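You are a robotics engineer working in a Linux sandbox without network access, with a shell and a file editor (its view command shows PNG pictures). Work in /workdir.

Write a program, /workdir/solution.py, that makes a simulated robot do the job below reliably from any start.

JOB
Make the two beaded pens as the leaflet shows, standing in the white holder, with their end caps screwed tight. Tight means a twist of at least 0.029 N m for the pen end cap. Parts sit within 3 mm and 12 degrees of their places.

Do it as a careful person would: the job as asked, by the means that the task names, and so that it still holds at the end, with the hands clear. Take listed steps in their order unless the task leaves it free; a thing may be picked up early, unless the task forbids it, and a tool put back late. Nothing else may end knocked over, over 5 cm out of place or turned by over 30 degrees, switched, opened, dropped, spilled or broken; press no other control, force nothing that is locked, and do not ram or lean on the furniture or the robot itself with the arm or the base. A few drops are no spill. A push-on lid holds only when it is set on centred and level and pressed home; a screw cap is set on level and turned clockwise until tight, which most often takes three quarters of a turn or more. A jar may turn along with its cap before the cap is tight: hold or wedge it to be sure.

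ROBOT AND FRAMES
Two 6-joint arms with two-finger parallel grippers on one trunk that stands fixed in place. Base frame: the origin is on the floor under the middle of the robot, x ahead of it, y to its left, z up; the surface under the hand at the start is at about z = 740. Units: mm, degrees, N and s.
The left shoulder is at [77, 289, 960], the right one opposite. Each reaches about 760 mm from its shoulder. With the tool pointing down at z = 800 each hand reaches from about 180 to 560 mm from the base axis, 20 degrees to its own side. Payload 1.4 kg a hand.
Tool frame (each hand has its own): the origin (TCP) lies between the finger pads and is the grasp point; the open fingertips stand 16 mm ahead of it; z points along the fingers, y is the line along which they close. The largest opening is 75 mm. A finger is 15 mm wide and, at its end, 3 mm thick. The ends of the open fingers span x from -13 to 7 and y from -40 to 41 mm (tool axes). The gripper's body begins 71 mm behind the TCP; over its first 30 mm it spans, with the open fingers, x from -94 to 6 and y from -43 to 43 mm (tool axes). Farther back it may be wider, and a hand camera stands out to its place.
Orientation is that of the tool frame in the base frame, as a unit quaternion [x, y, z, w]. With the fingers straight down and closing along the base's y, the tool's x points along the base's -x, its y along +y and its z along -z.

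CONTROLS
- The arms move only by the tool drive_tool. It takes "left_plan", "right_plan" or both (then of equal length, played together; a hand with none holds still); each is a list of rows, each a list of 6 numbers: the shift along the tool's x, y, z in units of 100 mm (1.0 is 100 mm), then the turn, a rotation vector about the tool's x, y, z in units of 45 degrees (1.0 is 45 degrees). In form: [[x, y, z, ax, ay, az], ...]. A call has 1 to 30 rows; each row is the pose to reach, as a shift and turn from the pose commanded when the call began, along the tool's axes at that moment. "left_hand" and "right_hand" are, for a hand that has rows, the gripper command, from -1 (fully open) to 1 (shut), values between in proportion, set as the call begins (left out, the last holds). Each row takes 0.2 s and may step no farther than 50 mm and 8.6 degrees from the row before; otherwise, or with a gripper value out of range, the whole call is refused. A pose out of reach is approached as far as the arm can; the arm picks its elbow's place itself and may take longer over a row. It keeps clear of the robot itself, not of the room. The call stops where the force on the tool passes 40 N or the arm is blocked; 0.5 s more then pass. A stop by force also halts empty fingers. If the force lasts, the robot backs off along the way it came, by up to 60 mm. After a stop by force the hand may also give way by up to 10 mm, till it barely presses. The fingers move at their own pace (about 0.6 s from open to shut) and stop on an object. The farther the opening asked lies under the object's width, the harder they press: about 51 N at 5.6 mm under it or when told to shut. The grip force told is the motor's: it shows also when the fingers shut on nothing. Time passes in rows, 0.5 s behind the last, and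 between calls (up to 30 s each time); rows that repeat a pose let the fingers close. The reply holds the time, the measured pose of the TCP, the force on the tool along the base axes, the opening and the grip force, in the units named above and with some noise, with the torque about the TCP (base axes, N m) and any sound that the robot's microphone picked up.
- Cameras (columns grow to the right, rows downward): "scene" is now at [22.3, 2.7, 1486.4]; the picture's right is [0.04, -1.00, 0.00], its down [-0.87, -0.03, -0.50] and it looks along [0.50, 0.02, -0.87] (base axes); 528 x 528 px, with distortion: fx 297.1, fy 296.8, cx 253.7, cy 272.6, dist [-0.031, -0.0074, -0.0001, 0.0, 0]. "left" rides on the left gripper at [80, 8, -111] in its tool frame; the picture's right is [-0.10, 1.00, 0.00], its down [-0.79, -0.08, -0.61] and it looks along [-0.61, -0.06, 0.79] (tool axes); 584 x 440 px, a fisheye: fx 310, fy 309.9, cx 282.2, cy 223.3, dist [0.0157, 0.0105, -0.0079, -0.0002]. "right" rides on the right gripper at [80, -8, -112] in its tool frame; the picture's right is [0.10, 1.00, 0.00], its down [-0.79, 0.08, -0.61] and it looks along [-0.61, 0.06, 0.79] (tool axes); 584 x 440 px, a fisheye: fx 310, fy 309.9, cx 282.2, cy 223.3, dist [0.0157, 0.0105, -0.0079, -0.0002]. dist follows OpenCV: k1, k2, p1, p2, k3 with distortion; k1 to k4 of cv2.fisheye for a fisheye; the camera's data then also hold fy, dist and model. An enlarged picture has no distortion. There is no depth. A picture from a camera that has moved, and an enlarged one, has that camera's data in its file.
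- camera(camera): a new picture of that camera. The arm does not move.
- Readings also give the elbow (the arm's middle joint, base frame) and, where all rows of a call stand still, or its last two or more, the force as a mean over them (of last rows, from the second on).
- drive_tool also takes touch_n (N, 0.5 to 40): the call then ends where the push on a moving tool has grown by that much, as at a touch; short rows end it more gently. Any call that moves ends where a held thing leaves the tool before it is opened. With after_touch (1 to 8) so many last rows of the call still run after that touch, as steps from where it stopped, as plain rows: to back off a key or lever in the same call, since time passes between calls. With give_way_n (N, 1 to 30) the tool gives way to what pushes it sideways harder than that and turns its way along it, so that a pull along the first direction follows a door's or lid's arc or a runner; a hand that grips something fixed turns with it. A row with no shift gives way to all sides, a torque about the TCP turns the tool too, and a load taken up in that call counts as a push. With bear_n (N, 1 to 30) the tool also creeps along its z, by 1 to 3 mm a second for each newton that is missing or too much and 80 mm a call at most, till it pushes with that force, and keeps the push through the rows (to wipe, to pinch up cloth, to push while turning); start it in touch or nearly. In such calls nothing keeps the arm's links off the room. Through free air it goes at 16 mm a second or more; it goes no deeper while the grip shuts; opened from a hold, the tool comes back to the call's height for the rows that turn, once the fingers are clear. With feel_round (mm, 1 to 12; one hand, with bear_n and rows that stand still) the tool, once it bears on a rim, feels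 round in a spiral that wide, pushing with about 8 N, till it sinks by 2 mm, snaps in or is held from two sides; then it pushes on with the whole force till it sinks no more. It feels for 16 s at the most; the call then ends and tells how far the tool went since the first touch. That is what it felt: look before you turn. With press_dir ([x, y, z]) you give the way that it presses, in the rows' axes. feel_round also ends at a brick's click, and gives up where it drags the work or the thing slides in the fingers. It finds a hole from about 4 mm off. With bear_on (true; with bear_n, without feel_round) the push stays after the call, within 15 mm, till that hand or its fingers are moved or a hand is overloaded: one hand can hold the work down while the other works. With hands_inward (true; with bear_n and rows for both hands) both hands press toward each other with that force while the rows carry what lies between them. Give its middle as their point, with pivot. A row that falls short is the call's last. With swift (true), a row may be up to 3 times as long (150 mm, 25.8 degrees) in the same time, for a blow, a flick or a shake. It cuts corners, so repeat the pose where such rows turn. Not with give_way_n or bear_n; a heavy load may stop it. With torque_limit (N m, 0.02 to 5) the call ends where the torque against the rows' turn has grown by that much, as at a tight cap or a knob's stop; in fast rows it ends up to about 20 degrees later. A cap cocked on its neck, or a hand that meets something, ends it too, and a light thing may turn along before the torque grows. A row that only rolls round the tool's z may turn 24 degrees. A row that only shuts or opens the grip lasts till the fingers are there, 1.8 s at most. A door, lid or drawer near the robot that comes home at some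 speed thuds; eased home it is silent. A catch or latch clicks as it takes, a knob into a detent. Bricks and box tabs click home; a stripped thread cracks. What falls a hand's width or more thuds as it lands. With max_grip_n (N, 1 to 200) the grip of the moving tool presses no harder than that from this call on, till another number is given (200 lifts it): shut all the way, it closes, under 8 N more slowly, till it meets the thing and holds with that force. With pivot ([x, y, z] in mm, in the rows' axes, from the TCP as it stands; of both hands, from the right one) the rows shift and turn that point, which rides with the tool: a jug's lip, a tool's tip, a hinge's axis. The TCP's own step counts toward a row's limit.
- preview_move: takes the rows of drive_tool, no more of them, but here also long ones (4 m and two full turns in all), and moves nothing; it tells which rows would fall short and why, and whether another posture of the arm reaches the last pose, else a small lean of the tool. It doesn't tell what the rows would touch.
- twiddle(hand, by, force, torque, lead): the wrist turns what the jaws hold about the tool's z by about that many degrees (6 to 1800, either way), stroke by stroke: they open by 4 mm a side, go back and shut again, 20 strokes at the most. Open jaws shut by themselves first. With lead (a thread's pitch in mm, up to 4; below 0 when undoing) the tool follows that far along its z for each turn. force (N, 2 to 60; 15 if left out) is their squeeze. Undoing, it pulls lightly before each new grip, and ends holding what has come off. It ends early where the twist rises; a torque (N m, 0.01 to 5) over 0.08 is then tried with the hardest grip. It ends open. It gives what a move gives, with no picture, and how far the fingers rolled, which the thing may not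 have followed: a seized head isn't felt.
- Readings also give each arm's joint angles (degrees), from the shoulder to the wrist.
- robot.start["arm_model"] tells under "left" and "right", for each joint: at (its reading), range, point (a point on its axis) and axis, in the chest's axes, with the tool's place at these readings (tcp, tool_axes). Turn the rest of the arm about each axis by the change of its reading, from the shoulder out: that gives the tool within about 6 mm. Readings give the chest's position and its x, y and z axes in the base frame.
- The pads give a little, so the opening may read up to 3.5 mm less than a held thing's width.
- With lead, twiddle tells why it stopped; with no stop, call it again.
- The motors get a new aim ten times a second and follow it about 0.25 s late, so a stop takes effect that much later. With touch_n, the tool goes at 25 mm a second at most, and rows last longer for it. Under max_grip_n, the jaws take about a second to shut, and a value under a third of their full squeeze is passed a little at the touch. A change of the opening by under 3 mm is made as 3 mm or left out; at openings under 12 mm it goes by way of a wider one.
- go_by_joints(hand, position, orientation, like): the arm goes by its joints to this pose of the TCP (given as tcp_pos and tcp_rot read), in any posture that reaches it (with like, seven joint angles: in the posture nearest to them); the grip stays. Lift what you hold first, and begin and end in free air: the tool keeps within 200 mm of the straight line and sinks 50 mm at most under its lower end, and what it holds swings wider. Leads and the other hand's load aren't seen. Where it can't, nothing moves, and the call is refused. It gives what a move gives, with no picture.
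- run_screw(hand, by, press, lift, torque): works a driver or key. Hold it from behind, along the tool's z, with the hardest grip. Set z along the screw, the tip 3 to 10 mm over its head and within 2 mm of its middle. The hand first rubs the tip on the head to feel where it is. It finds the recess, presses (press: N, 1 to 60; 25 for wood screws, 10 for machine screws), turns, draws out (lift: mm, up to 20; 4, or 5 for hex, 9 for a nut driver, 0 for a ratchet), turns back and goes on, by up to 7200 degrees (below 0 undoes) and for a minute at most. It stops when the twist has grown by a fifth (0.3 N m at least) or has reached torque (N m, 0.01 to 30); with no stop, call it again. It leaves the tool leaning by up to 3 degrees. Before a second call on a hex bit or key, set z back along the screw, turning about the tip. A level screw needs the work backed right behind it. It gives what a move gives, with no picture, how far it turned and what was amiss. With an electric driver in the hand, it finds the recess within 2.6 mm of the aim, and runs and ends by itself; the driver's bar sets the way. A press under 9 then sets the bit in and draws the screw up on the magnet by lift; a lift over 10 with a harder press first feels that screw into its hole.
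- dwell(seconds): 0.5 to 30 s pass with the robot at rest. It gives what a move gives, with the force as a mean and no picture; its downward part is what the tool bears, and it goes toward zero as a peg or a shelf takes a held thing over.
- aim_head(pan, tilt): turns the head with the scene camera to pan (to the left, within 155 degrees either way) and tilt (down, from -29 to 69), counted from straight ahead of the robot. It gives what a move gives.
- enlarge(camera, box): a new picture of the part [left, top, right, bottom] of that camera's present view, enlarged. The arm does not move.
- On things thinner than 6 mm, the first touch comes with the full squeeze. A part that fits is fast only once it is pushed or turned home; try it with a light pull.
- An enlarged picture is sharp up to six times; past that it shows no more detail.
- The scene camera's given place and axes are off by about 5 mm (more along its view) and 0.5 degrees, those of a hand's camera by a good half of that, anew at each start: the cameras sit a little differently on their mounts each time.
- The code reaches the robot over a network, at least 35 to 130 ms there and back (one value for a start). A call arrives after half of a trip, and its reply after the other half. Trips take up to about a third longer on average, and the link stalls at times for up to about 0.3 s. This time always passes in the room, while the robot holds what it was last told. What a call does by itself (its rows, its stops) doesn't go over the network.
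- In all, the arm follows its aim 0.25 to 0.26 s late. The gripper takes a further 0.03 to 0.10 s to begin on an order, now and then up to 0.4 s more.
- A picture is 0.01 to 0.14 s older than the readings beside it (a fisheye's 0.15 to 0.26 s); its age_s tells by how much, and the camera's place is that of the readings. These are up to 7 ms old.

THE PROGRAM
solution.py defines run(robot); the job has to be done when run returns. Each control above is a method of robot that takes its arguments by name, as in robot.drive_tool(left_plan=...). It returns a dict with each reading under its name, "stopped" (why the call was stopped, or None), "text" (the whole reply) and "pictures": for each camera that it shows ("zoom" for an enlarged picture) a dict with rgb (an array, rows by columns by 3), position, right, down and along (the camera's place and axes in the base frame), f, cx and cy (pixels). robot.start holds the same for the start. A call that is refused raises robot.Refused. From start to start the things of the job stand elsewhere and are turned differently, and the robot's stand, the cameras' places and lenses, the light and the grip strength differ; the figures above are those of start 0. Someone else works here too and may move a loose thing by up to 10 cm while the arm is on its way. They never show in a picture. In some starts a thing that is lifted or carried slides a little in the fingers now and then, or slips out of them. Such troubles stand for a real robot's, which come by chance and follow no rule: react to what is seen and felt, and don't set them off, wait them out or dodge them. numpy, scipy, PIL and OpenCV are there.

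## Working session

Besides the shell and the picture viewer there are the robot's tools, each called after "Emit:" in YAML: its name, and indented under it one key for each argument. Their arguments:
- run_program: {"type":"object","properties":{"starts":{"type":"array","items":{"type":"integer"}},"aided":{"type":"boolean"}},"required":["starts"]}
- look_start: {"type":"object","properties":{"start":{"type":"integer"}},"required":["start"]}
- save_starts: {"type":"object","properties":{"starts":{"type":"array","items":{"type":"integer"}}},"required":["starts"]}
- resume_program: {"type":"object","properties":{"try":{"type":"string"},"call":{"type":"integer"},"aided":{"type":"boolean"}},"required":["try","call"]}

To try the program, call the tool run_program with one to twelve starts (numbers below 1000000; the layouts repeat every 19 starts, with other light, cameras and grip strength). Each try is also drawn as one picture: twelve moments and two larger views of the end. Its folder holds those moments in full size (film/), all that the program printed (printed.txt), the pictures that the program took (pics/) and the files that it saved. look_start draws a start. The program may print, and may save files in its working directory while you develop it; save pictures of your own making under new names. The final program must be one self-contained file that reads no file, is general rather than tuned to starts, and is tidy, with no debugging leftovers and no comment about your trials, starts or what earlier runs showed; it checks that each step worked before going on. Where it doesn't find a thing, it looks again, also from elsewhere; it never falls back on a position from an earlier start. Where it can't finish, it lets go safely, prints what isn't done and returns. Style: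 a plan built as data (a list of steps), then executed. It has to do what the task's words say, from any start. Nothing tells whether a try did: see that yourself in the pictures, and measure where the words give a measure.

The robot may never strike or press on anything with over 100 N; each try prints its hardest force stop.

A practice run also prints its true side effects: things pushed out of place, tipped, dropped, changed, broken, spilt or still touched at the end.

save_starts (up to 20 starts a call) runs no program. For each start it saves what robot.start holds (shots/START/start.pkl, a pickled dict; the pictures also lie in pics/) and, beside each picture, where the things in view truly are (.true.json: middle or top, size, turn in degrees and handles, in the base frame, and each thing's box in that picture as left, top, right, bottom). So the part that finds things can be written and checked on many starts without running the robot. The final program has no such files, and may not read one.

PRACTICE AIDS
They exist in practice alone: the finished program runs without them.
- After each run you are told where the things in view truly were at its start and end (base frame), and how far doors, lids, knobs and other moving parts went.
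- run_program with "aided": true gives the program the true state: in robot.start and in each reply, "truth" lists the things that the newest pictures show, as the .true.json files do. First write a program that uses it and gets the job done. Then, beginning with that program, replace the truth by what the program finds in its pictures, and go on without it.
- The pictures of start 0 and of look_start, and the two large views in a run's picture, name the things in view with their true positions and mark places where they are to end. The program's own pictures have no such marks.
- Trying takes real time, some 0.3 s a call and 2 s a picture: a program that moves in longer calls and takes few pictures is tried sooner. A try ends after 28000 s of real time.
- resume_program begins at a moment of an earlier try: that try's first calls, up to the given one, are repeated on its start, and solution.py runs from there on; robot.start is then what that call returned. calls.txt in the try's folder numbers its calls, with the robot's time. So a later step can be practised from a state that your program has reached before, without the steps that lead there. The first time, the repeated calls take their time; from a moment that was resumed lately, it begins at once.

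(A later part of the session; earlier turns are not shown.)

```bash
cd /workdir; ls; wc -l src/* dev/*.py; cat src/p1_geometry.py src/p2_models.py
```

```text
dev
pics
runs
shots
solution.py
src
start0
   137 src/p1_geometry.py
    97 src/p2_models.py
   193 src/p3_vision.py
   229 src/p4_belief.py
   211 src/p5_motion.py
   166 src/p6_postures.py
    56 src/p7_search.py
   273 src/p8_skills.py
    24 src/p9_plan.py
     6 dev/an6.py
     8 dev/build.py
    57 dev/cal1.py
    52 dev/cal2.py
    23 dev/ck.py
    20 dev/e1.py
    19 dev/e2.py
    35 dev/e3.py
    18 dev/e4.py
    42 dev/fake.py
    22 dev/fake_extra.py
    31 dev/fric.py
    85 dev/hook.py
    28 dev/hues.py
    31 dev/ik2.py
    14 dev/jdata.py
    27 dev/kin.py
    58 dev/lib0.py
    18 dev/mont.py
    14 dev/moved.py
    43 dev/off.py
    10 dev/ov.py
     7 dev/sub.py
    12 dev/t1.py
    11 dev/t2.py
    33 dev/t3.py
    43 dev/t4.py
    61 dev/t5.py
    12 dev/t6.py
    10 dev/t7.py
    46 dev/vis0.py
    12 dev/x1.py
    17 dev/x2.py
    11 dev/x3.py
    11 dev/x4.py
     8 dev/x5.py
    30 dev/x6.py
  2371 total
import copy
import functools
import itertools
from dataclasses import dataclass

import cv2
import numpy as np
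from scipy.ndimage import gaussian_filter1d
from scipy.spatial import ConvexHull
from scipy.spatial.distance import cdist
from scipy.spatial.transform import Rotation

# ---------------------------------------------------------------- geometry (mm, degrees)

UP = np.array([0.0, 0.0, 1.0])


def turn(x=0.0, y=0.0, z=0.0):
    """The rotation matrix of a rotation vector."""
    return cv2.Rodrigues(np.radians(np.array([x, y, z], float)))[0]


def frame(pos=(0, 0, 0), rot=None):
    pose = np.eye(4)
    pose[:3, 3] = pos
    if rot is not None:
        pose[:3, :3] = rot
    return pose


def inverse(pose):
    return frame(-pose[:3, 3] @ pose[:3, :3], pose[:3, :3].T)


def twist(six):
    """A pose from a shift and a rotation vector."""
    return frame(six[:3], turn(*six[3:]))


def untwist(pose):
    return np.r_[pose[:3, 3], Rotation.from_matrix(pose[:3, :3]).as_rotvec(degrees=True)]


def swivel(point, rotation):
    """The motion that turns by a rotation vector about a point."""
    rot = turn(*rotation)
    return frame(point - rot @ point, rot)


def carry(pose, points):
    return np.asarray(points, float) @ pose[:3, :3].T + pose[:3, 3]


def unit(v):
    return v / (np.linalg.norm(v, axis=-1, keepdims=True) + 1e-12)


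def heading(v):
    return np.degrees(np.arctan2(v[1], v[0]))


def wrap(angle, period=360):
    return (angle + period / 2) % period - period / 2


def aligning(a, b):
    """The smallest rotation that takes direction a to direction b."""
    axis = np.cross(unit(a), unit(b))
    return turn(*unit(axis) * np.degrees(np.arctan2(np.linalg.norm(axis), unit(a) @ unit(b))))


def stance(yaw, tilt):
    """A tool orientation: fingers down, then leaning by tilt toward the heading yaw."""
    return turn(z=yaw) @ turn(y=-tilt) @ np.diag([-1.0, 1.0, -1.0])


class Solid:
    """A convex body, with the paint by which it shows in a picture."""

    def __init__(self, points, paint=None):
        points = np.asarray(points, float)
        hull = ConvexHull(points)
        self.points = points[hull.vertices]
        self.planes = np.unique(hull.equations.round(5), axis=0)
        self.middle = (points.min(0) + points.max(0)) / 2
        self.radius = np.linalg.norm(points - self.middle, axis=1).max()
        self.paint = paint

    def placed(self, pose):
        """The same body in other axes."""
        other = copy.copy(self)
        other.points, other.middle = carry(pose, self.points), carry(pose, self.middle)
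        other.planes = self.planes @ inverse(pose)
        return other

    def distance(self, points):
        """How far the points lie outside it, at least."""
        return (points @ self.planes[:, :3].T + self.planes[:, 3]).max(1)

    def rim(self, eye, step):
        """Points on the outline as seen from the eye, and the outward directions there."""
        ahead = -self.planes[np.argmax(self.planes @ np.r_[eye, 1]), :3]
        side = unit(np.cross(ahead, [0.31, 0.57, 0.76]))
        rays = self.points - eye
        flat = rays @ np.c_[side, np.cross(ahead, side)] / (rays @ ahead)[:, None]
        ring = self.points[cv2.convexHull(np.float32(flat * 1000), returnPoints=False)[:, 0]]
        edges = np.roll(ring, -1, axis=0) - ring
        normals = unit(np.cross(ring - eye, edges))
        normals *= np.sign(((ring - self.points.mean(0)) * normals).sum(1))[:, None]
        ends = np.cumsum(np.linalg.norm(edges, axis=1))
        along = np.arange(step / 2, ends[-1], step)
        k = np.searchsorted(ends, along)
        return ring[k] + edges[k] - unit(edges[k]) * (ends[k] - along)[:, None], normals[k]

    def covers(self, eye, points, margin=0.0, behind=False):
        """Which points it hides from the eye; with behind, also those in front of it."""
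        hit = np.zeros(len(points), bool)
        rays = points - eye
        near = np.linalg.norm(np.cross(unit(rays), self.middle - eye), axis=1) < self.radius + margin
        gap = self.planes @ np.r_[eye, 1] - margin
        rate = rays[near] @ self.planes[:, :3].T
        cut = -gap / np.where(rate == 0, 1e-12, rate)
        enter = np.where(rate < 0, cut, 0).max(1)
        leave = np.where(rate >= 0, cut, 9.0 if behind else 1.0).min(1)
        hit[near] = enter < np.minimum(leave, 9.0 if behind else 1.0)
        return hit


def block(xs, ys, zs, paint=None):
    return Solid(list(itertools.product(xs, ys, zs)), paint)


def lathe(profile, paint=None, sides=24, spin=0.0, at=(0, 0)):
    """A body of revolution about z from (radius, height) pairs."""
    angles = np.radians(spin + np.arange(sides) * 360 / sides)
    return Solid([(at[0] + r * np.cos(a), at[1] + r * np.sin(a), z)
                  for r, z in profile for a in angles], paint)


# ---------------------------------------------------------------- what the things look like

TABLE = 740.0
PINS = [(x, y) for y in (-30, 30) for x in (-55, 0, 55)]
SEAT = 22.0         # a part's foot over the table, on its pin
HOLDER_TOP = 40.0
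HOLES = (40.0, -40.0)
HOLE_FLOOR = 6.0
BARREL_TOP = 80.0   # along a pen, from its tip
ROD_TOP = 152.0
CAP_SEAT = 147.0    # a cap's foot when it rests on the thread


def slab(x, y, height, paint):
    """A block of which only the top face is looked for."""
    return [block((-x, x), (-y, y), (height - 0.05, height), paint), block((-x, x), (-y, y), (0, height - 0.1))]


def round_bead(paint):
    return [lathe([(np.sqrt(7.5 ** 2 - z * z), 7 + z) for z in 7 * np.sin(np.linspace(-1.4, 1.4, 13))], paint)]


def faceted_bead(paint, sides):
    return [lathe([(4.5, 0), (8.2, 4.1), (8.2, 9.9), (4.5, 14)], paint, sides, spin=90 + 180 / sides)]


def five_armed_bead(paint, arm, spin, height):
    """A flat, bevelled bead on a tube; arm holds the corners of one arm, pointing up from the middle."""
    corners = np.array([(x * k, y, z * k) for x, z in arm
                        for y, k in ((-4.8, 0.72), (-1.9, 1), (1.9, 1), (4.8, 0.72))])
    arms = [Solid(corners @ turn(y=spin + 72 * k).T + [0, 0, height], paint) for k in range(5)]
    return arms + [lathe([(3.45, 0), (3.45, 24)], "metal")]


STAR_ARM = [(0, -1), (3.6, 4.95), (0, 12.2), (-3.6, 4.95)]
PETAL = [(4.85 * np.cos(a), 7.15 + 4.85 * np.sin(a)) for a in np.arange(12) * np.pi / 6] + [(0, -1)]
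CAP = [lathe([(5.6, 0), (6, 0.5), (6, 8), (5.2, 10.8), (3.2, 12.8), (0.5, 13.5)], "metal")]


@dataclass
class Part:
    solids: list
    height: float
    width: float        # between the pads
    hold: float         # the height at which it is held
    faces: int = 0      # flat faces round it, which the pads have to meet; one of them looks along its y
    spin: float = 0.0   # its turn on the board


PARTS = {
    "white round": Part(round_bead("metal"), 14, 15, 7),
    "pink round": Part(round_bead("pink"), 14, 15, 7),
    "purple round": Part(round_bead("purple"), 14, 15, 7),
    "green round": Part(round_bead("green"), 14, 15, 7),
    "beige faceted": Part(faceted_bead("metal", 6), 14, 15.5, 7, 6),
    "orange faceted": Part(faceted_bead("orange", 8), 14, 15.5, 7, 8, 22.5),
    "blue star": Part(five_armed_bead("blue", STAR_ARM, 0, 11.3), 24, 8, 11, 2),
    "yellow flower": Part(five_armed_bead("yellow", PETAL, -90, 12), 24, 8, 11, 2),
    "left cap": Part(CAP, 13.5, 12, 6.5),
    "right cap": Part(CAP, 13.5, 12, 6.5),
    "spare heart": Part([block((-11, 11), (-4, 4), (0, 24))], 24, 8, 12),
    "spare cube": Part([block((-6, 6), (-6, 6), (0, 12))], 12, 12, 6),
}
BOARDS = {  # what stands on each pin
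    "left board": ["green round", "left cap", "yellow flower", "spare cube", "white round", "orange faceted"],
    "right board": ["blue star", "spare heart", "beige faceted", "pink round", "right cap", "purple round"],
}
BOARD = slab(80, 55, 15, "wood") + [lathe([(4, 15), (4, SEAT)], at=pin, sides=8) for pin in PINS]
REST = slab(75, 40, 6, "wood") + [block((x - 3, x + 3), (-36, 36), (6, 18)) for x in (-55, 0)]
PENS_AT_REST = {name: frame((-73, y, 24), turn(y=90)) for name, y in (("pink pen", -22), ("teal pen", 22))}
HOLDER = slab(75, 35, HOLDER_TOP, "white") + [lathe([(9, HOLDER_TOP + 0.1), (9, HOLDER_TOP + 0.15)], "dark",
                                                    at=(x, 0)) for x in HOLES]


def pen(paint):
    return [lathe([(0.9, 0), (3.3, 4), (5.9, 12)], "metal"), lathe([(6, 12), (6, 76)], paint),
            lathe([(6, 76), (6, 79.4), (5.4, BARREL_TOP)], "metal"),
            lathe([(1.05, BARREL_TOP), (1.05, ROD_TOP - 7)], "metal", sides=12),
            lathe([(1.05, ROD_TOP - 7.5), (1.05, ROD_TOP - 1.1), (0.3, ROD_TOP)], "metal", sides=12)]


FINGER = [(16, -4.8, 5.8, 1.9), (15, -5.6, 6.6, 2.3), (4, -16.2, 7.2, 3.8), (-12.3, -26, 8, 5.9),
          (-40, -54, 8, 17.3), (-57, -92, 8, 25), (-71, -94, 8, 30)]  # z, x from, x to, thickness


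@functools.lru_cache(maxsize=64)
def fingers(opening, paint=None):
    """Both fingers and the gripper's body, in the tool's axes."""
    solids = [block((-94, 8), (-43, 43), (-101, -71))]
    for side in (-1, 1):
        rings = np.array([[(x, side * (opening / 2 + y), z) for x in (x0, x1) for y in (0, thick)]
                          for z, x0, x1, thick in FINGER])
        solids += [Solid(np.vstack(rings[:4]), paint), Solid(np.vstack([rings[3] + 0.5 * UP, rings[4]]), paint),
                   Solid(np.vstack([rings[4] + 0.5 * UP, *rings[5:]]))]
    return solids
```

```bash
cd /workdir; cat src/p3_vision.py
```

```text
# ---------------------------------------------------------------- pictures

HUES = {  # paint: hue, its spread, least saturation
    "wood": (37, 16, 0.12), "pink": (333, 22, 0.18), "teal": (175, 17, 0.35),
    "purple": (277, 24, 0.3), "blue": (216, 18, 0.33), "green": (135, 28, 0.3),
    "yellow": (46, 16, 0.62), "orange": (14, 12, 0.55), "red": (0, 13, 0.55),
}


def sample(image, px):
    """The image's values at pixel places of shape (rows, columns, 2)."""
    return cv2.remap(image, np.float32(px), None, cv2.INTER_LINEAR, borderMode=cv2.BORDER_REPLICATE)


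class View:
    """A picture with its lens. Points are given in the camera's axes."""

    def __init__(self, camera, picture):
        self.camera = camera
        self.rgb = np.float32(picture["rgb"]) / 255
        self.size = np.array(self.rgb.shape[1::-1])
        axes = np.c_[picture["right"], picture["down"], picture["along"]]
        self.read_pose = frame(picture["position"], Rotation.from_matrix(axes).as_matrix())
        self.focal = np.array([picture["f"], picture.get("fy", picture["f"])])
        self.centre = np.array([picture["cx"], picture["cy"]])
        self.lens, self.dist = picture.get("model"), picture.get("dist")
        self.hsv = cv2.cvtColor(cv2.GaussianBlur(self.rgb, (0, 0), 0.7), cv2.COLOR_RGB2HSV)
        self.maps = {}

    def pixels(self, points):
        r = np.hypot(points[..., 0], points[..., 1]) + 1e-9
        angle, k = np.arctan2(r, points[..., 2]), self.dist
        if self.lens == "fisheye":
            q = np.minimum(angle, 1.3) ** 2
            bent = angle * (1 + q * (k[0] + q * (k[1] + q * (k[2] + q * k[3]))))
        else:
            bent = np.tan(np.minimum(angle, 1.5))
            if self.lens:
                q = np.minimum(bent, 1.6) ** 2
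                bent = bent * (1 + q * (k[0] + q * k[1]))
        return self.centre + self.focal * points[..., :2] * (bent / r)[..., None]

    def shows(self, px, border=4):
        return ((px > border) & (px < self.size - 1 - border)).all(-1)

    def likeness(self, paint):
        """How much each pixel looks like the paint, 0 to 1; all colours for a plain outline."""
        if paint not in self.maps:
            hue, sat, val = np.moveaxis(self.hsv, 2, 0)
            if paint in HUES:
                middle, spread, least = HUES[paint]
                like = (np.clip(2 - 1.5 * np.abs(wrap(hue - middle)) / spread, 0, 1)
                        * np.clip((sat - least) / 0.14 + 0.3, 0, 1) * np.clip(val / 0.08 - 0.7, 0, 1))
                if paint == "wood":
                    like = like * np.clip(1.6 * val - 0.2, 0, 2)
            elif paint == "white":
                like = np.clip(2.2 * self.rgb.min(2) - 0.4, 0, 2)
            elif paint == "dark":
                like = np.clip(1.3 - 2.6 * self.rgb.min(2), -1, 2)
            elif paint == "black":
                like = np.clip(1.5 - 4 * val, 0, 1)
            else:
                like = self.rgb
            self.maps[paint] = np.float32(like)
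        return self.maps[paint]

    def contrast(self, paint, px, normals, width):
        """How much outlines at these places look like the paint's edge, up to 1."""
        key = (paint, width)
        if key not in self.maps:
            self.maps[key] = cv2.GaussianBlur(self.likeness(paint), (0, 0), width * 0.6)
        step = sample(self.maps[key], px - width * normals) - sample(self.maps[key], px + width * normals)
        if step.ndim == 3:
            return 0.7 * np.tanh(np.abs(step).sum(2) / 0.35) * self.shows(px, 0)
        return np.tanh(1.5 * step) * self.shows(px, 0)

    def edges(self, paint, px, normals, reach):
        """For each outline point, how far out the picture's edge lies, and how clear it is."""
        offsets = np.arange(-reach - 2, reach + 2.1, 0.5)
        across = px[:, None] + offsets[None, :, None] * normals[:, None]
        sideways = (normals[:, ::-1] * [1, -1])[:, None]

        def slope(image):
            strip = np.mean([sample(image, across + s * sideways) for s in (-1.5, 0, 1.5)], axis=0)
            return 2 * gaussian_filter1d(strip, 1.8, axis=1, order=1, mode="nearest")

        steep = np.linalg.norm(slope(self.rgb), axis=2)
        merit = np.sqrt(steep)
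        if self.likeness(paint).ndim == 2:
            merit = merit * (0.3 + np.clip(-8 * slope(self.likeness(paint)), -0.25, 0.7))
        peak = (steep >= np.roll(steep, 1, 1)) & (steep >= np.roll(steep, -1, 1)) & (np.abs(offsets) <= reach)
        merit = merit * peak * np.exp(-0.5 * (offsets / reach) ** 2)
        row, k = np.arange(len(px)), np.clip(merit.argmax(1), 1, len(offsets) - 2)
        before, top, after = steep[row, k - 1], steep[row, k], steep[row, k + 1]
        shift = np.clip(0.5 * (before - after) / np.minimum(before - 2 * top + after, -1e-9), -1, 1)
        return offsets[k] + 0.5 * shift, np.clip((merit[row, k] - 0.04) / 0.1, 0, 1)


class Outline:
    """The part of a model's outline that a view should show."""

    def __init__(self, view, pose, solids, screens):
        """pose: the model in the camera's axes; screens: what may hide it, in the camera's axes."""
        self.view = view
        eye = inverse(pose)[:3, 3]
        points, outward, paints = [np.zeros((0, 3))], [np.zeros((0, 3))], []
        for solid in (s for s in solids if s.paint):
            mm_per_px = np.linalg.norm(solid.middle - eye) / view.focal[0]
            rim, out = solid.rim(eye, max(2 * mm_per_px, solid.radius ** 0.7 / 5))
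            keep = view.shows(view.pixels(carry(pose, rim)))
            for other in solids:
                if other is not solid:
                    keep &= ~other.covers(eye, rim, -0.1, behind=other.paint == solid.paint)
            points.append(rim[keep])
            outward.append(out[keep])
            paints += [solid.paint] * keep.sum()
        points, outward = np.vstack(points), np.vstack(outward)
        keep = np.ones(len(points), bool)
        for solid in screens:
            keep &= ~solid.covers(np.zeros(3), carry(pose, points), 0.6)
        self.points, self.outward = points[keep], outward[keep]
        paints = np.array(paints)[keep]
        self.groups = [(paint, paints == paint) for paint in np.unique(paints)]

    def trace(self, pose):
        """Its pixels, their outward normals and how they move with the model's pose."""
        def pixels(points):
            return self.view.pixels(carry(pose, points))

        px = pixels(self.points)
        along = np.cross(self.outward, self.points - inverse(pose)[:3, 3])
        normals = unit(pixels(self.points + 0.05 * unit(along)) - px)[:, ::-1] * [1, -1]
        normals *= np.sign(((pixels(self.points + 0.05 * self.outward) - px) * normals).sum(1))[:, None]
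        moves = [(pixels(carry(twist(0.02 * e), self.points)) - px) / 0.02 for e in np.eye(6)]
        return px, normals, np.stack(moves, axis=2)


def search(outline, pose, root, rng, painted):
    """The deviation from the expected pose, within root's spread, that suits the paints or the plain edges best."""
    view, best, spread = outline.view, np.zeros((1, 6)), 1.4
    for count in (2400, 1200, 900, 600, 600, 600, 600):
        px, normals, moves = outline.trace(pose @ twist(root @ best[0]))
        moves = moves @ root
        scatter = spread * np.sqrt((np.einsum("nij,ni->nj", moves, normals) ** 2).sum(1).mean())
        width = next((w for w in (12, 8, 5, 3, 2) if w < scatter / 3.5), 1.4)
        guesses = best[rng.integers(len(best), size=count)] + spread * rng.standard_normal((count, 6))
        guesses[:len(best)] = best
        score = np.zeros(count)
        for paint, members in outline.groups:
            every = np.flatnonzero(members)[::1 + len(px) // 110]
            places = px[every] + ((guesses - best[0]) @ moves[every].reshape(-1, 6).T).reshape(count, -1, 2)
            score += view.contrast(paint if painted else None, places, normals[every], width).mean(1) * members.mean()
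        best = guesses[np.argsort(0.004 * (guesses ** 2).sum(1) - score)[:24]]
        if scatter < 1.5:
            break
        spread *= 0.45
    return root @ best[0]


def register(view, pose, cov, solids, screens, rng, painted=True):
    """Fit a model to a view, from an expected pose in the camera's axes and its covariance.

    Returns the deviation, the information that the view adds, and the share of the outline found.
    """
    delta = np.zeros(6)
    for reach in (None, 4.0, 2.5, 2.0):
        outline = Outline(view, pose @ twist(delta), solids, screens)
        if len(outline.points) < 10:
            return delta, np.zeros((6, 6)), 0.0
        if reach is None:
            delta = search(outline, pose, np.linalg.cholesky(cov), rng, painted)
            continue
        px, normals, moves = outline.trace(pose @ twist(delta))
        moves = np.einsum("nij,ni->nj", moves, normals)
        gaps, clear = np.zeros(len(px)), np.zeros(len(px))
        px_per_mm = view.focal[0] / np.linalg.norm(carry(pose, outline.points), axis=1).mean()
        slack = 0.5 + 0.1 * px_per_mm
        for paint, members in outline.groups:
            gaps[members], clear[members] = view.edges(paint, px[members], normals[members], reach * max(1, slack))
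        swell = np.array([members * (0.25 + 0.07 * px_per_mm) for _, members in outline.groups]).T
        step, misfit = np.zeros(6), gaps / slack
        for _ in range(6):
            weight = np.diag(clear / (1 + misfit ** 2) / slack ** 2 * 2 / np.sqrt(len(px)))
            bias = np.linalg.solve(np.eye(swell.shape[1]) + swell.T @ weight @ swell, swell.T @ weight)
            weight = weight - weight @ swell @ bias  # each paint's outline may be a little too wide or narrow
            info = moves.T @ weight @ moves
            step = np.linalg.solve(np.eye(6) + cov @ info, cov @ (moves.T @ weight @ gaps) - delta)
            misfit = gaps - moves @ step
            misfit = (misfit - swell @ bias @ misfit) / slack
        delta = untwist(twist(delta) @ twist(step))
    return delta, info, np.mean((np.abs(misfit) < 1.5) * np.minimum(1, 2 * clear))
```

```bash
cd /workdir; cat src/p4_belief.py src/p5_motion.py
```

```text
# ---------------------------------------------------------------- where everything is

SHOULDERS = {"left": np.array([60.0, 300.0]), "right": np.array([60.0, -300.0])}
OTHER = {"left": "right", "right": "left"}
JOINTS = [0, 1, 3, 4, 5, 6]  # the entries of the joint readings that belong to real joints
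PLAY = np.array([1.2, 1.2, 1.2, 0.6, 0.6, 0.6])  # of a tool's pose, beyond its joints' zero errors
ON_TABLE = (6, 6, 0.02, 0.02, 0.02, 2)
ON_PIN = (0.25, 0.25, 0.1, 0.5, 0.5, 2)
NUDGE = (0.9, 0.9, 0.9, 0.3, 0.3, 0.3)


def joint_angles(hand, pose):
    """The six joint angles for a tool pose, or None where it is out of reach."""
    side = 1 if hand == "left" else -1
    wrist = carry(pose, (-44, 0, -166.3))
    reach = wrist[:2] - SHOULDERS[hand]
    m = turn(z=-heading(reach)) @ pose[:3, :3] @ stance(0, 0).T
    pitch, lean, roll = np.arctan2(m[0, 2], m[2, 2]), np.arcsin(-m[1, 2]), np.arctan2(m[1, 0], m[1, 1])
    out, up = np.hypot(*reach) + 74 * np.sin(pitch) - 20, wrist[2] + 74 * np.cos(pitch) - 960
    upper, fore = 264.0, np.hypot(245, 60)
    cosine = (out ** 2 + up ** 2 - upper ** 2 - fore ** 2) / (2 * upper * fore)
    if abs(cosine) > 1:
        return None
    bend = np.arccos(cosine)
    shoulder = np.arctan2(out, up) - np.arctan2(fore * np.sin(bend), upper + fore * cosine)
    elbow = bend + np.arctan2(60, 245)
    angles = np.degrees([shoulder, elbow, np.pi + pitch - shoulder - elbow, np.pi / 2 + side * lean, side * roll])
    return np.r_[-side * heading(reach), angles]


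@dataclass
class Thing:
    parent: str | None
    seat: np.ndarray  # its pose in its parent's axes, before correction
    solids: list


class World:
    """A Kalman filter over the poses of things and cameras and over the arms' errors."""

    def __init__(self, start):
        self.state, self.cov, self.slots = np.zeros(0), np.zeros((0, 0)), {}
        self.things, self.read_pose, self.axes, self.opening = {}, {}, {}, {}
        self.arm_model = start["arm_model"]
        self.chest = np.array(start["chest position"])
        self.rng = np.random.default_rng(0)
        for hand in SHOULDERS:
            self.reset(hand + " joints", (1.2, 1.0, 1.0, 2.0, 2.2, 5.0), (0, -0.8, 1.0, 0, 0, 0))
            self.reset(hand, PLAY)
        self.take_readings(start)
        for camera in ("scene", "left", "right"):
            pose = View(camera, start["pictures"][camera]).read_pose
            if camera == "scene":
                self.put("scene camera", None, pose, (4, 4, 7, 0.45, 0.45, 0.45), [])
            else:
                mount = inverse(self.read_pose[camera]) @ pose
                self.put(camera + " camera", camera, mount, (2.5, 2.5, 4, 0.3, 0.3, 0.3), [])

    def reset(self, key, sigma, mean=0.0):
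        if key not in self.slots:
            self.slots[key] = len(self.state) + np.arange(6)
            self.state, self.cov = np.r_[self.state, np.zeros(6)], np.pad(self.cov, (0, 6))
        self.loosen(key, sigma, keep=0)
        self.state[self.slots[key]] = mean

    def loosen(self, key, sigma, keep=1.0):
        """Admit that this pose may have changed by about sigma."""
        slot = self.slots[key]
        self.state[slot] *= keep
        self.cov[slot] *= keep
        self.cov[:, slot] *= keep
        self.cov[slot, slot] += np.square(sigma)

    def put(self, name, parent, seat, sigma, solids=None):
        self.things[name] = Thing(parent, seat, self.things[name].solids if solids is None else solids)
        self.reset(name, sigma)

    def pinch(self, name, hand, height, faces=0):
        """The fingers have shut on a thing at this height, which centres it and sets it square to the pads."""
        held = inverse(self.pose(hand)) @ self.pose(name)
        middle, axis = carry(held, height * UP) * [1, 0, 1], unit(held[:3, 2] * [1, 0, 1])
        across = np.array([0, -1 if faces == 2 and held[1, 1] < 0 else 1, 0])
        rot = np.c_[np.cross(across, axis), across, axis]
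        self.put(name, hand, frame(middle - height * axis, rot), np.zeros(6))
        self.shake(name, height, 0.7, 2)
        self.loosen(name, (0, 0.35, 0, 0.7, 0, 0.7))

    def shake(self, name, height, shift, angle):
        """Admit that a thing held at this height may have slid and turned between the pads."""
        slot, pivoting = self.slots[name], np.array([-height * np.pi / 180, 0, 0, 0, 1, 0]) * angle
        self.cov[np.ix_(slot, slot)] += np.outer(pivoting, pivoting)
        self.loosen(name, (shift, 0, shift, 0, 0, 0))

    def take_readings(self, reply):
        for hand in SHOULDERS:
            rot = Rotation.from_quat(reply[hand + "_tcp_rot"]).as_matrix()
            self.take_pose(hand, frame(reply[hand + "_tcp_pos"], rot))
            self.opening[hand] = reply[hand + "_gripper_width"]
            self.axes[hand] = self.joint_axes(hand, np.take(reply[hand + "_joint angles"], JOINTS))

    def take_pose(self, hand, pose):
        if hand in self.read_pose:
            step = untwist(inverse(self.read_pose[hand]) @ pose)
            keep = np.exp(-np.linalg.norm(step[:3]) / 80 - np.linalg.norm(step[3:]) / 30)
            self.loosen(hand, PLAY * np.sqrt(1 - keep ** 2), keep)
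        self.read_pose[hand] = pose

    def joint_axes(self, hand, angles):
        """A point and the direction of each joint's axis at these readings."""
        model, link, axes = self.arm_model[hand], np.eye(4), []
        for k, angle in zip(JOINTS, angles):
            point, axis = self.chest + model["point"][k], unit(np.array(model["axis"][k]))
            axes.append((carry(link, point), link[:3, :3] @ axis))
            link = link @ swivel(point, axis * (angle - model["at"][k]))
        return axes

    def actual(self, hand, read_pose, axes, state):
        """Where the tool truly is at a reading, with the joints' axes as they lie then."""
        pose = read_pose @ twist(state[self.slots[hand]])
        for (point, axis), error in list(zip(axes, state[self.slots[hand + " joints"]]))[::-1]:
            pose = swivel(point, axis * error) @ pose
        return pose

    def reading_for(self, hand, target):
        """What the arm will read when its tool is truly at the target."""
        pose = target @ inverse(self.pose(hand)) @ self.read_pose[hand]
        for _ in range(3):
            angles = joint_angles(hand, pose)
            if angles is not None:
                pose = target @ inverse(self.actual(hand, pose, self.joint_axes(hand, angles), self.state)) @ pose
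        return pose

    def pose(self, name, state=None):
        state = self.state if state is None else state
        if name in SHOULDERS:
            return self.actual(name, self.read_pose[name], self.axes[name], state)
        thing = self.things[name]
        pose = self.pose(thing.parent, state) @ thing.seat if thing.parent else thing.seat
        return pose @ twist(state[self.slots[name]])

    def point(self, name, local=(0, 0, 0)):
        return carry(self.pose(name), local)

    def borne(self, name):
        """The things that a hand holds or a pen bears."""
        return [other for other, thing in self.things.items() if thing.parent == name and thing.solids]

    def lineage(self, name):
        if name in SHOULDERS:
            return [name, name + " joints"]
        return [name] + self.lineage(self.things[name].parent) if name else []

    def relation(self, camera, name, state):
        """A thing's pose in a camera's axes, and how that changes with the state."""
        def relative(values):
            return inverse(self.pose(camera, values)) @ self.pose(name, values)

        pose, gain = relative(state), np.zeros((6, len(state)))
        back = inverse(pose)
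        for key in set(self.lineage(camera)) ^ set(self.lineage(name)):
            for k in self.slots[key]:
                nudged = state.copy()
                nudged[k] += 0.01
                change = back @ relative(nudged)
                gain[:, k] = np.r_[change[:3, 3], np.degrees([change[2, 1], change[0, 2], change[1, 0]])] / 0.01
        return pose, gain

    def solids(self, name):
        return fingers(self.opening[name], "black") if name in SHOULDERS else self.things[name].solids

    def bodies(self, names, base):
        """The solids of these things, in the axes of another."""
        back = inverse(self.pose(base))
        return [solid.placed(place) for name in names for place in [back @ self.pose(name)]
                for solid in self.solids(name)]

    def fit(self, view, name, least=0.45, whole=False):
        """Find a thing in a view near where it is expected, and learn from it. Tells if it is there.

        With whole, all that it bears is fitted with it as one piece.
        """
        camera, everything = view.camera + " camera", [*self.things, *SHOULDERS]
        names = [other for other in everything if other == name or whole and name in self.lineage(other)]
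        pose, gain = self.relation(camera, name, self.state)
        wide = 1.5 * gain @ self.cov @ gain.T + np.diag(np.square(NUDGE))
        task = (view, pose, wide, self.bodies(names, name),
                self.bodies([other for other in everything if other not in names], camera), self.rng)
        delta, info, found = register(*task)
        if found < 0.7 and name in PARTS:  # shade may hide a paint
            plain = register(*task, painted=False)
            if plain[2] > max(0.7, found + 0.15):
                delta, info, found = plain
        if found < least:
            return False
        evidence = (pose @ twist(delta), info, np.linalg.solve(wide, delta))
        state, cov, surprise = self.weigh(camera, name, *evidence)
        if surprise > 25:
            for key in set(self.lineage(camera)) ^ set(self.lineage(name)):
                if key in SHOULDERS or key == name:
                    self.loosen(key, NUDGE)
            state, cov, _ = self.weigh(camera, name, *evidence)
        self.state, self.cov = state, cov
        return True

    def weigh(self, camera, name, seen, info, pull):
        """The state and covariance after seeing a thing at a pose, and how unlikely that was."""
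        state = self.state
        for _ in range(3):
            pose, gain = self.relation(camera, name, state)
            spread = self.cov @ gain.T
            cov = gain @ spread
            miss = untwist(inverse(seen) @ pose) + gain @ (self.state - state)
            step = np.linalg.solve(np.eye(6) + info @ cov, pull - info @ miss)
            state = self.state + spread @ step
        miss = miss + cov @ step
        left = self.cov - spread @ np.linalg.solve(np.eye(6) + info @ cov, info) @ spread.T
        return state, (left + left.T) / 2, step @ cov @ step + miss @ info @ miss

    def furnish(self, name, pose):
        """Enter a board, the rest or the holder at a pose, with all that it bears at the start."""
        solids = BOARD if name in BOARDS else REST if name == "rest" else HOLDER
        self.put(name, None, pose, ON_TABLE, solids)
        for part, pin in zip(BOARDS.get(name, []), PINS):
            self.put(part, name, frame((*pin, SEAT), turn(z=PARTS[part].spin)), ON_PIN, PARTS[part].solids)
        if name == "rest":
            for part, seat in PENS_AT_REST.items():
                self.put(part, name, seat, (0.2, 0.5, 1.5, 0.4, 0.2, 0.01), pen(part.split()[0]))


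# ---------------------------------------------------------------- moving the arms

JOINT_RANGE = np.array([(-148, 173), (-88, 118), (30, 175), (-88, 88), (2, 178), (-118, 118)])
EMPTY = 0.6  # an opening under which the fingers hold nothing
TRUNK = block((-200, 170), (-420, 420), (600, 885))
HAND_BALLS = np.array(  # x, y, z, radius in the tool's axes: body, motor, wrist, camera and strut
    [(x, y, -86, 17) for x in (-79, -55, -31, -7) for y in (-30, 0, 30)]
    + [(-44, 0, -122, 36), (-44, 0, -166, 44), (87, 0, -120, 15), (64, 0, -122, 9), (42, 0, -124, 9),
       (18, 0, -126, 9)] + [(x, y, -71, 0) for x in (-94, 8) for y in range(-43, 44, 17)])
FINGER_POINTS = np.array([(x, y, z) for z in np.r_[16:-15:-5, -22:-72:-7]
                          for x0, x1, thick in [[np.interp(-z, -np.array(FINGER)[:, 0], np.array(FINGER)[:, k])
                                                 for k in (1, 2, 3)]]
                          for x in np.linspace(x0, x1, 4) for y in (0, thick)])


class Trouble(Exception):
    """A step did not work out; missing names a thing that was not where it should be."""

    def __init__(self, text, missing=None):
        super().__init__(text)
        self.missing = missing


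def joint_margin(hand, pose):
    angles = joint_angles(hand, pose)
    return -90 if angles is None else min((angles - JOINT_RANGE[:, 0]).min(), (JOINT_RANGE[:, 1] - angles).min())


def parked(hand):
    yaw = 8 if hand == "left" else -8
    return frame((*SHOULDERS[hand] + turn(z=yaw)[:2, 0] * 300, 1070), stance(yaw, 40))


def shifted(pose, by):
    return frame(pose[:3, 3] + by, pose[:3, :3])


def through(stops, step, turn_step, eased=False):
    """Poses on the straight ways from stop to stop; eased ways start and end slowly."""
    poses = []
    for start, end in zip(stops, stops[1:]):
        rotation, way = untwist(inverse(start) @ end)[3:], end[:3, 3] - start[:3, 3]
        count = int(max(np.linalg.norm(way) / step, np.linalg.norm(rotation) / turn_step) * (1 + 0.6 * eased)) + 1
        shares = np.arange(1, count + 1) / count
        poses += [frame(start[:3, 3] + way * k, start[:3, :3] @ turn(*rotation * k))
                  for k in (np.sin(shares * np.pi / 2) ** 2 if eased else shares)]
    return poses


def arm_balls(world, hand, pose, opening):
    """Balls (x, y, z, radius) that stand for the hand, the wrist and the forearm."""
    pad = FINGER_POINTS + [0, opening / 2, 0]
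    balls = np.r_[HAND_BALLS, np.pad(np.r_[pad, pad * [1, -1, 1]], ((0, 0), (0, 1)))]
    balls[:, :3] = carry(pose, balls[:, :3])
    angles = joint_angles(hand, pose)
    if angles is None:
        return balls
    axes = world.joint_axes(hand, angles)
    return np.r_[balls, np.c_[np.linspace(axes[2][0], axes[3][0], 6), np.full(6, 46)]]


class Room:
    """What one arm has to keep clear of, as things stand now."""

    def __init__(self, world, hand, ignore=(), other=None):
        """other: the other hand's pose and opening, if they are to be different; if ignored, it is parked."""
        self.world, self.hand, mate = world, hand, OTHER[hand]
        pose, opening = other or ((parked(mate), 75) if mate in ignore else (world.pose(mate), world.opening[mate]))
        self.other = arm_balls(world, mate, pose, opening)
        self.other = self.other[self.other[:, 3] > 0]
        self.mate = [solid.placed(pose) for solid in fingers(round(opening))]
        self.load, self.bodies = np.zeros((0, 3)), [TRUNK]
        for name, thing in world.things.items():
            if name in ignore or not thing.solids:
                continue
            if hand in world.lineage(name):
                place = inverse(world.pose(hand)) @ world.pose(name)
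                self.load = np.vstack([self.load] + [carry(place, s.points[::1 + len(s.points) // 12])
                                                     for s in thing.solids])
            else:
                self.bodies += [solid.placed(place) for place in [world.pose(name)] for solid in thing.solids]

    def clearance(self, poses, opening, enough=30.0):
        """The least gap at these tool poses. Bulky parts count as nearer than they are."""
        balls = np.vstack([np.r_[arm_balls(self.world, self.hand, pose, opening),
                                 np.pad(carry(pose, self.load), ((0, 0), (0, 1)))] for pose in poses])
        centres, radii = balls[:, :3], balls[:, 3] + 5 * (balls[:, 3] > 0)
        gap = min(enough, (centres[:, 2] - radii).min() - TABLE,
                  (cdist(centres, self.other[:, :3]) - radii[:, None] - 1.2 * self.other[:, 3]).min())
        for solid in self.bodies + self.mate:
            near = np.linalg.norm(centres - solid.middle, axis=1) - radii < solid.radius + gap
            if near.any():
                gap = min(gap, (solid.distance(centres[near]) - radii[near]).min())
        return gap


class Rig:
    """The robot's controls, in terms of true poses."""

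    def __init__(self, robot):
        self.robot, self.world, self.reply = robot, World(robot.start), robot.start
        self.lenses = {camera: View(camera, picture) for camera, picture in robot.start["pictures"].items()}
        self.aim = dict(self.world.read_pose)  # the poses last commanded, as the arms would read them

    def play(self, hand, poses, **options):
        """Drive through poses, given as the arm reads them. Tells if it got through without a stop."""
        world = self.world
        for first in range(0, len(poses), 24):
            back, batch = inverse(self.aim[hand]), poses[first:first + 24]
            rows = [untwist(back @ pose) / np.repeat([100, 45], 3) for pose in batch]
            self.reply = self.robot.drive_tool(**{hand + "_plan": np.array(rows).tolist()}, **options)
            world.take_readings(self.reply)
            lag = np.linalg.norm(batch[-1][:3, 3] - world.read_pose[hand][:3, 3])
            if self.reply["stopped"] or "out of reach" in self.reply["text"] and lag > 10:
                self.aim[hand] = world.read_pose[hand]
                return False
            self.aim[hand] = batch[-1]
        return True

    def drive(self, hand, poses, **options):
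        """Play poses that have to be reached, with what the hand holds."""
        through_it = self.play(hand, poses, **options)
        for name in self.world.borne(hand):
            if self.world.opening[hand] < EMPTY:
                raise Trouble("the %s slipped out" % name, name)
        if not through_it:
            raise Trouble("the %s arm was stopped" % hand)
        if np.linalg.norm(self.aim[hand][:3, 3] - self.world.read_pose[hand][:3, 3]) > 18:
            raise Trouble("the %s arm is held up" % hand)

    def move(self, hand, *targets, step=45, turn_step=7):
        """Go straight from target to target and come to rest."""
        stops = [self.aim[hand]] + [self.world.reading_for(hand, target) for target in targets]
        self.drive(hand, through(stops, step, turn_step, eased=True) + stops[-1:])

    def nudge(self, hand, by, step=3):
        """Shift the command slowly."""
        end = shifted(self.aim[hand], by)
        self.drive(hand, through([self.aim[hand], end], step, 7) + [end])

    def creep(self, hand, point, goal, axes, within, step=12, tries=5):
        """Bring a point that rides with the hand to the goal, within bounds along the axes. Tells if it got there.

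        The joints stick and every move scatters, so only what is clearly off is corrected.
        """
        local = carry(inverse(self.world.pose(hand)), point)
        for count in range(tries + 1):
            miss = (goal - self.world.point(hand, local)) @ axes
            if count == tries or (np.abs(miss) < within).all():
                return (np.abs(miss) < within).all()
            self.nudge(hand, axes @ np.clip(miss * (2 * np.abs(miss) > within), -step, step))

    def grip(self, hand, opening, force=200):
        """Set the fingers; tells the opening at which they came to rest."""
        self.play(hand, [self.aim[hand]] * (3 if opening == 0 else 1), max_grip_n=force,
                  **{hand + "_hand": 1 - 2 * opening / 75})
        return self.world.opening[hand]

    def travel(self, hand, target, ignore=()):
        """Go to the target by the shortest of some ways that keeps clear of everything."""
        start, room, opening = self.world.pose(hand), Room(self.world, hand, ignore), self.world.opening[hand]
        wanted = min(20, 0.8 * room.clearance([start, target], opening))

        def aloft(pose, height, back):
            inward = unit(np.r_[SHOULDERS[hand] - pose[:2, 3], 0])
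            return shifted(pose, max(0, height - pose[2, 3]) * UP + back * inward)

        def length(stops):
            return sum(np.linalg.norm(b[:3, 3] - a[:3, 3]) + 10 for a, b in zip(stops, stops[1:]))

        ways = [[start, target]] + [[start, aloft(start, height, leave), aloft(target, height, come), target]
                                    for height in (810, 850, 890, 930, 970, 1020)
                                    for leave in (0, 60, 130) for come in (0, 60, 130)]
        best = (-np.inf, None)
        for stops in sorted(ways, key=length):
            poses = through(stops, 14, 5)
            if min(joint_margin(hand, pose) for pose in poses) > -3:
                gap = room.clearance(poses, opening)
                near_ends = [pose for pose in poses if min(np.linalg.norm(pose[:3, 3] - end[:3, 3])
                                                           for end in (start, target)) > 50]
                gap = min(gap - wanted, room.clearance(near_ends, opening) - 18 if near_ends else 0)
                best = max(best, (gap, stops), key=lambda way: way[0])
                if gap >= 0:
                    break
        if best[0] < -max(wanted, 8):
            raise Trouble("no free way for the %s arm" % hand)
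        self.move(hand, *best[1][1:])
        lag = untwist(inverse(self.aim[hand]) @ self.world.read_pose[hand])
        self.aim[hand] = self.aim[hand] @ twist(lag * (0.3 if np.linalg.norm(lag) < 8 else 1))  # allow for sag

    def picture(self, camera, points=None, margin=10.0):
        """A new picture; with points, one enlarged to show them with a margin in mm."""
        world = self.world
        if points is None:
            view = View(camera, self.robot.camera(camera=camera)["pictures"][camera])
        else:
            whole = self.lenses[camera]
            local = carry(inverse(world.pose(camera + " camera")), points)
            px = whole.pixels(local)
            half = np.ptp(px, axis=0).max() / 2 + margin * whole.focal[0] / np.linalg.norm(local, axis=1).min()
            half = np.clip(half, 45, 200)
            middle = np.clip((px.min(0) + px.max(0)) / 2, half, whole.size - half)
            box = [int(edge) for edge in np.r_[middle - half, middle + half]]
            view = View(camera, self.robot.enlarge(camera=camera, box=box)["pictures"]["zoom"])
        if camera in SHOULDERS:
            world.take_pose(camera, view.read_pose @ inverse(world.things[camera + " camera"].seat))
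        else:
            world.things["scene camera"].seat = view.read_pose
        return view
```

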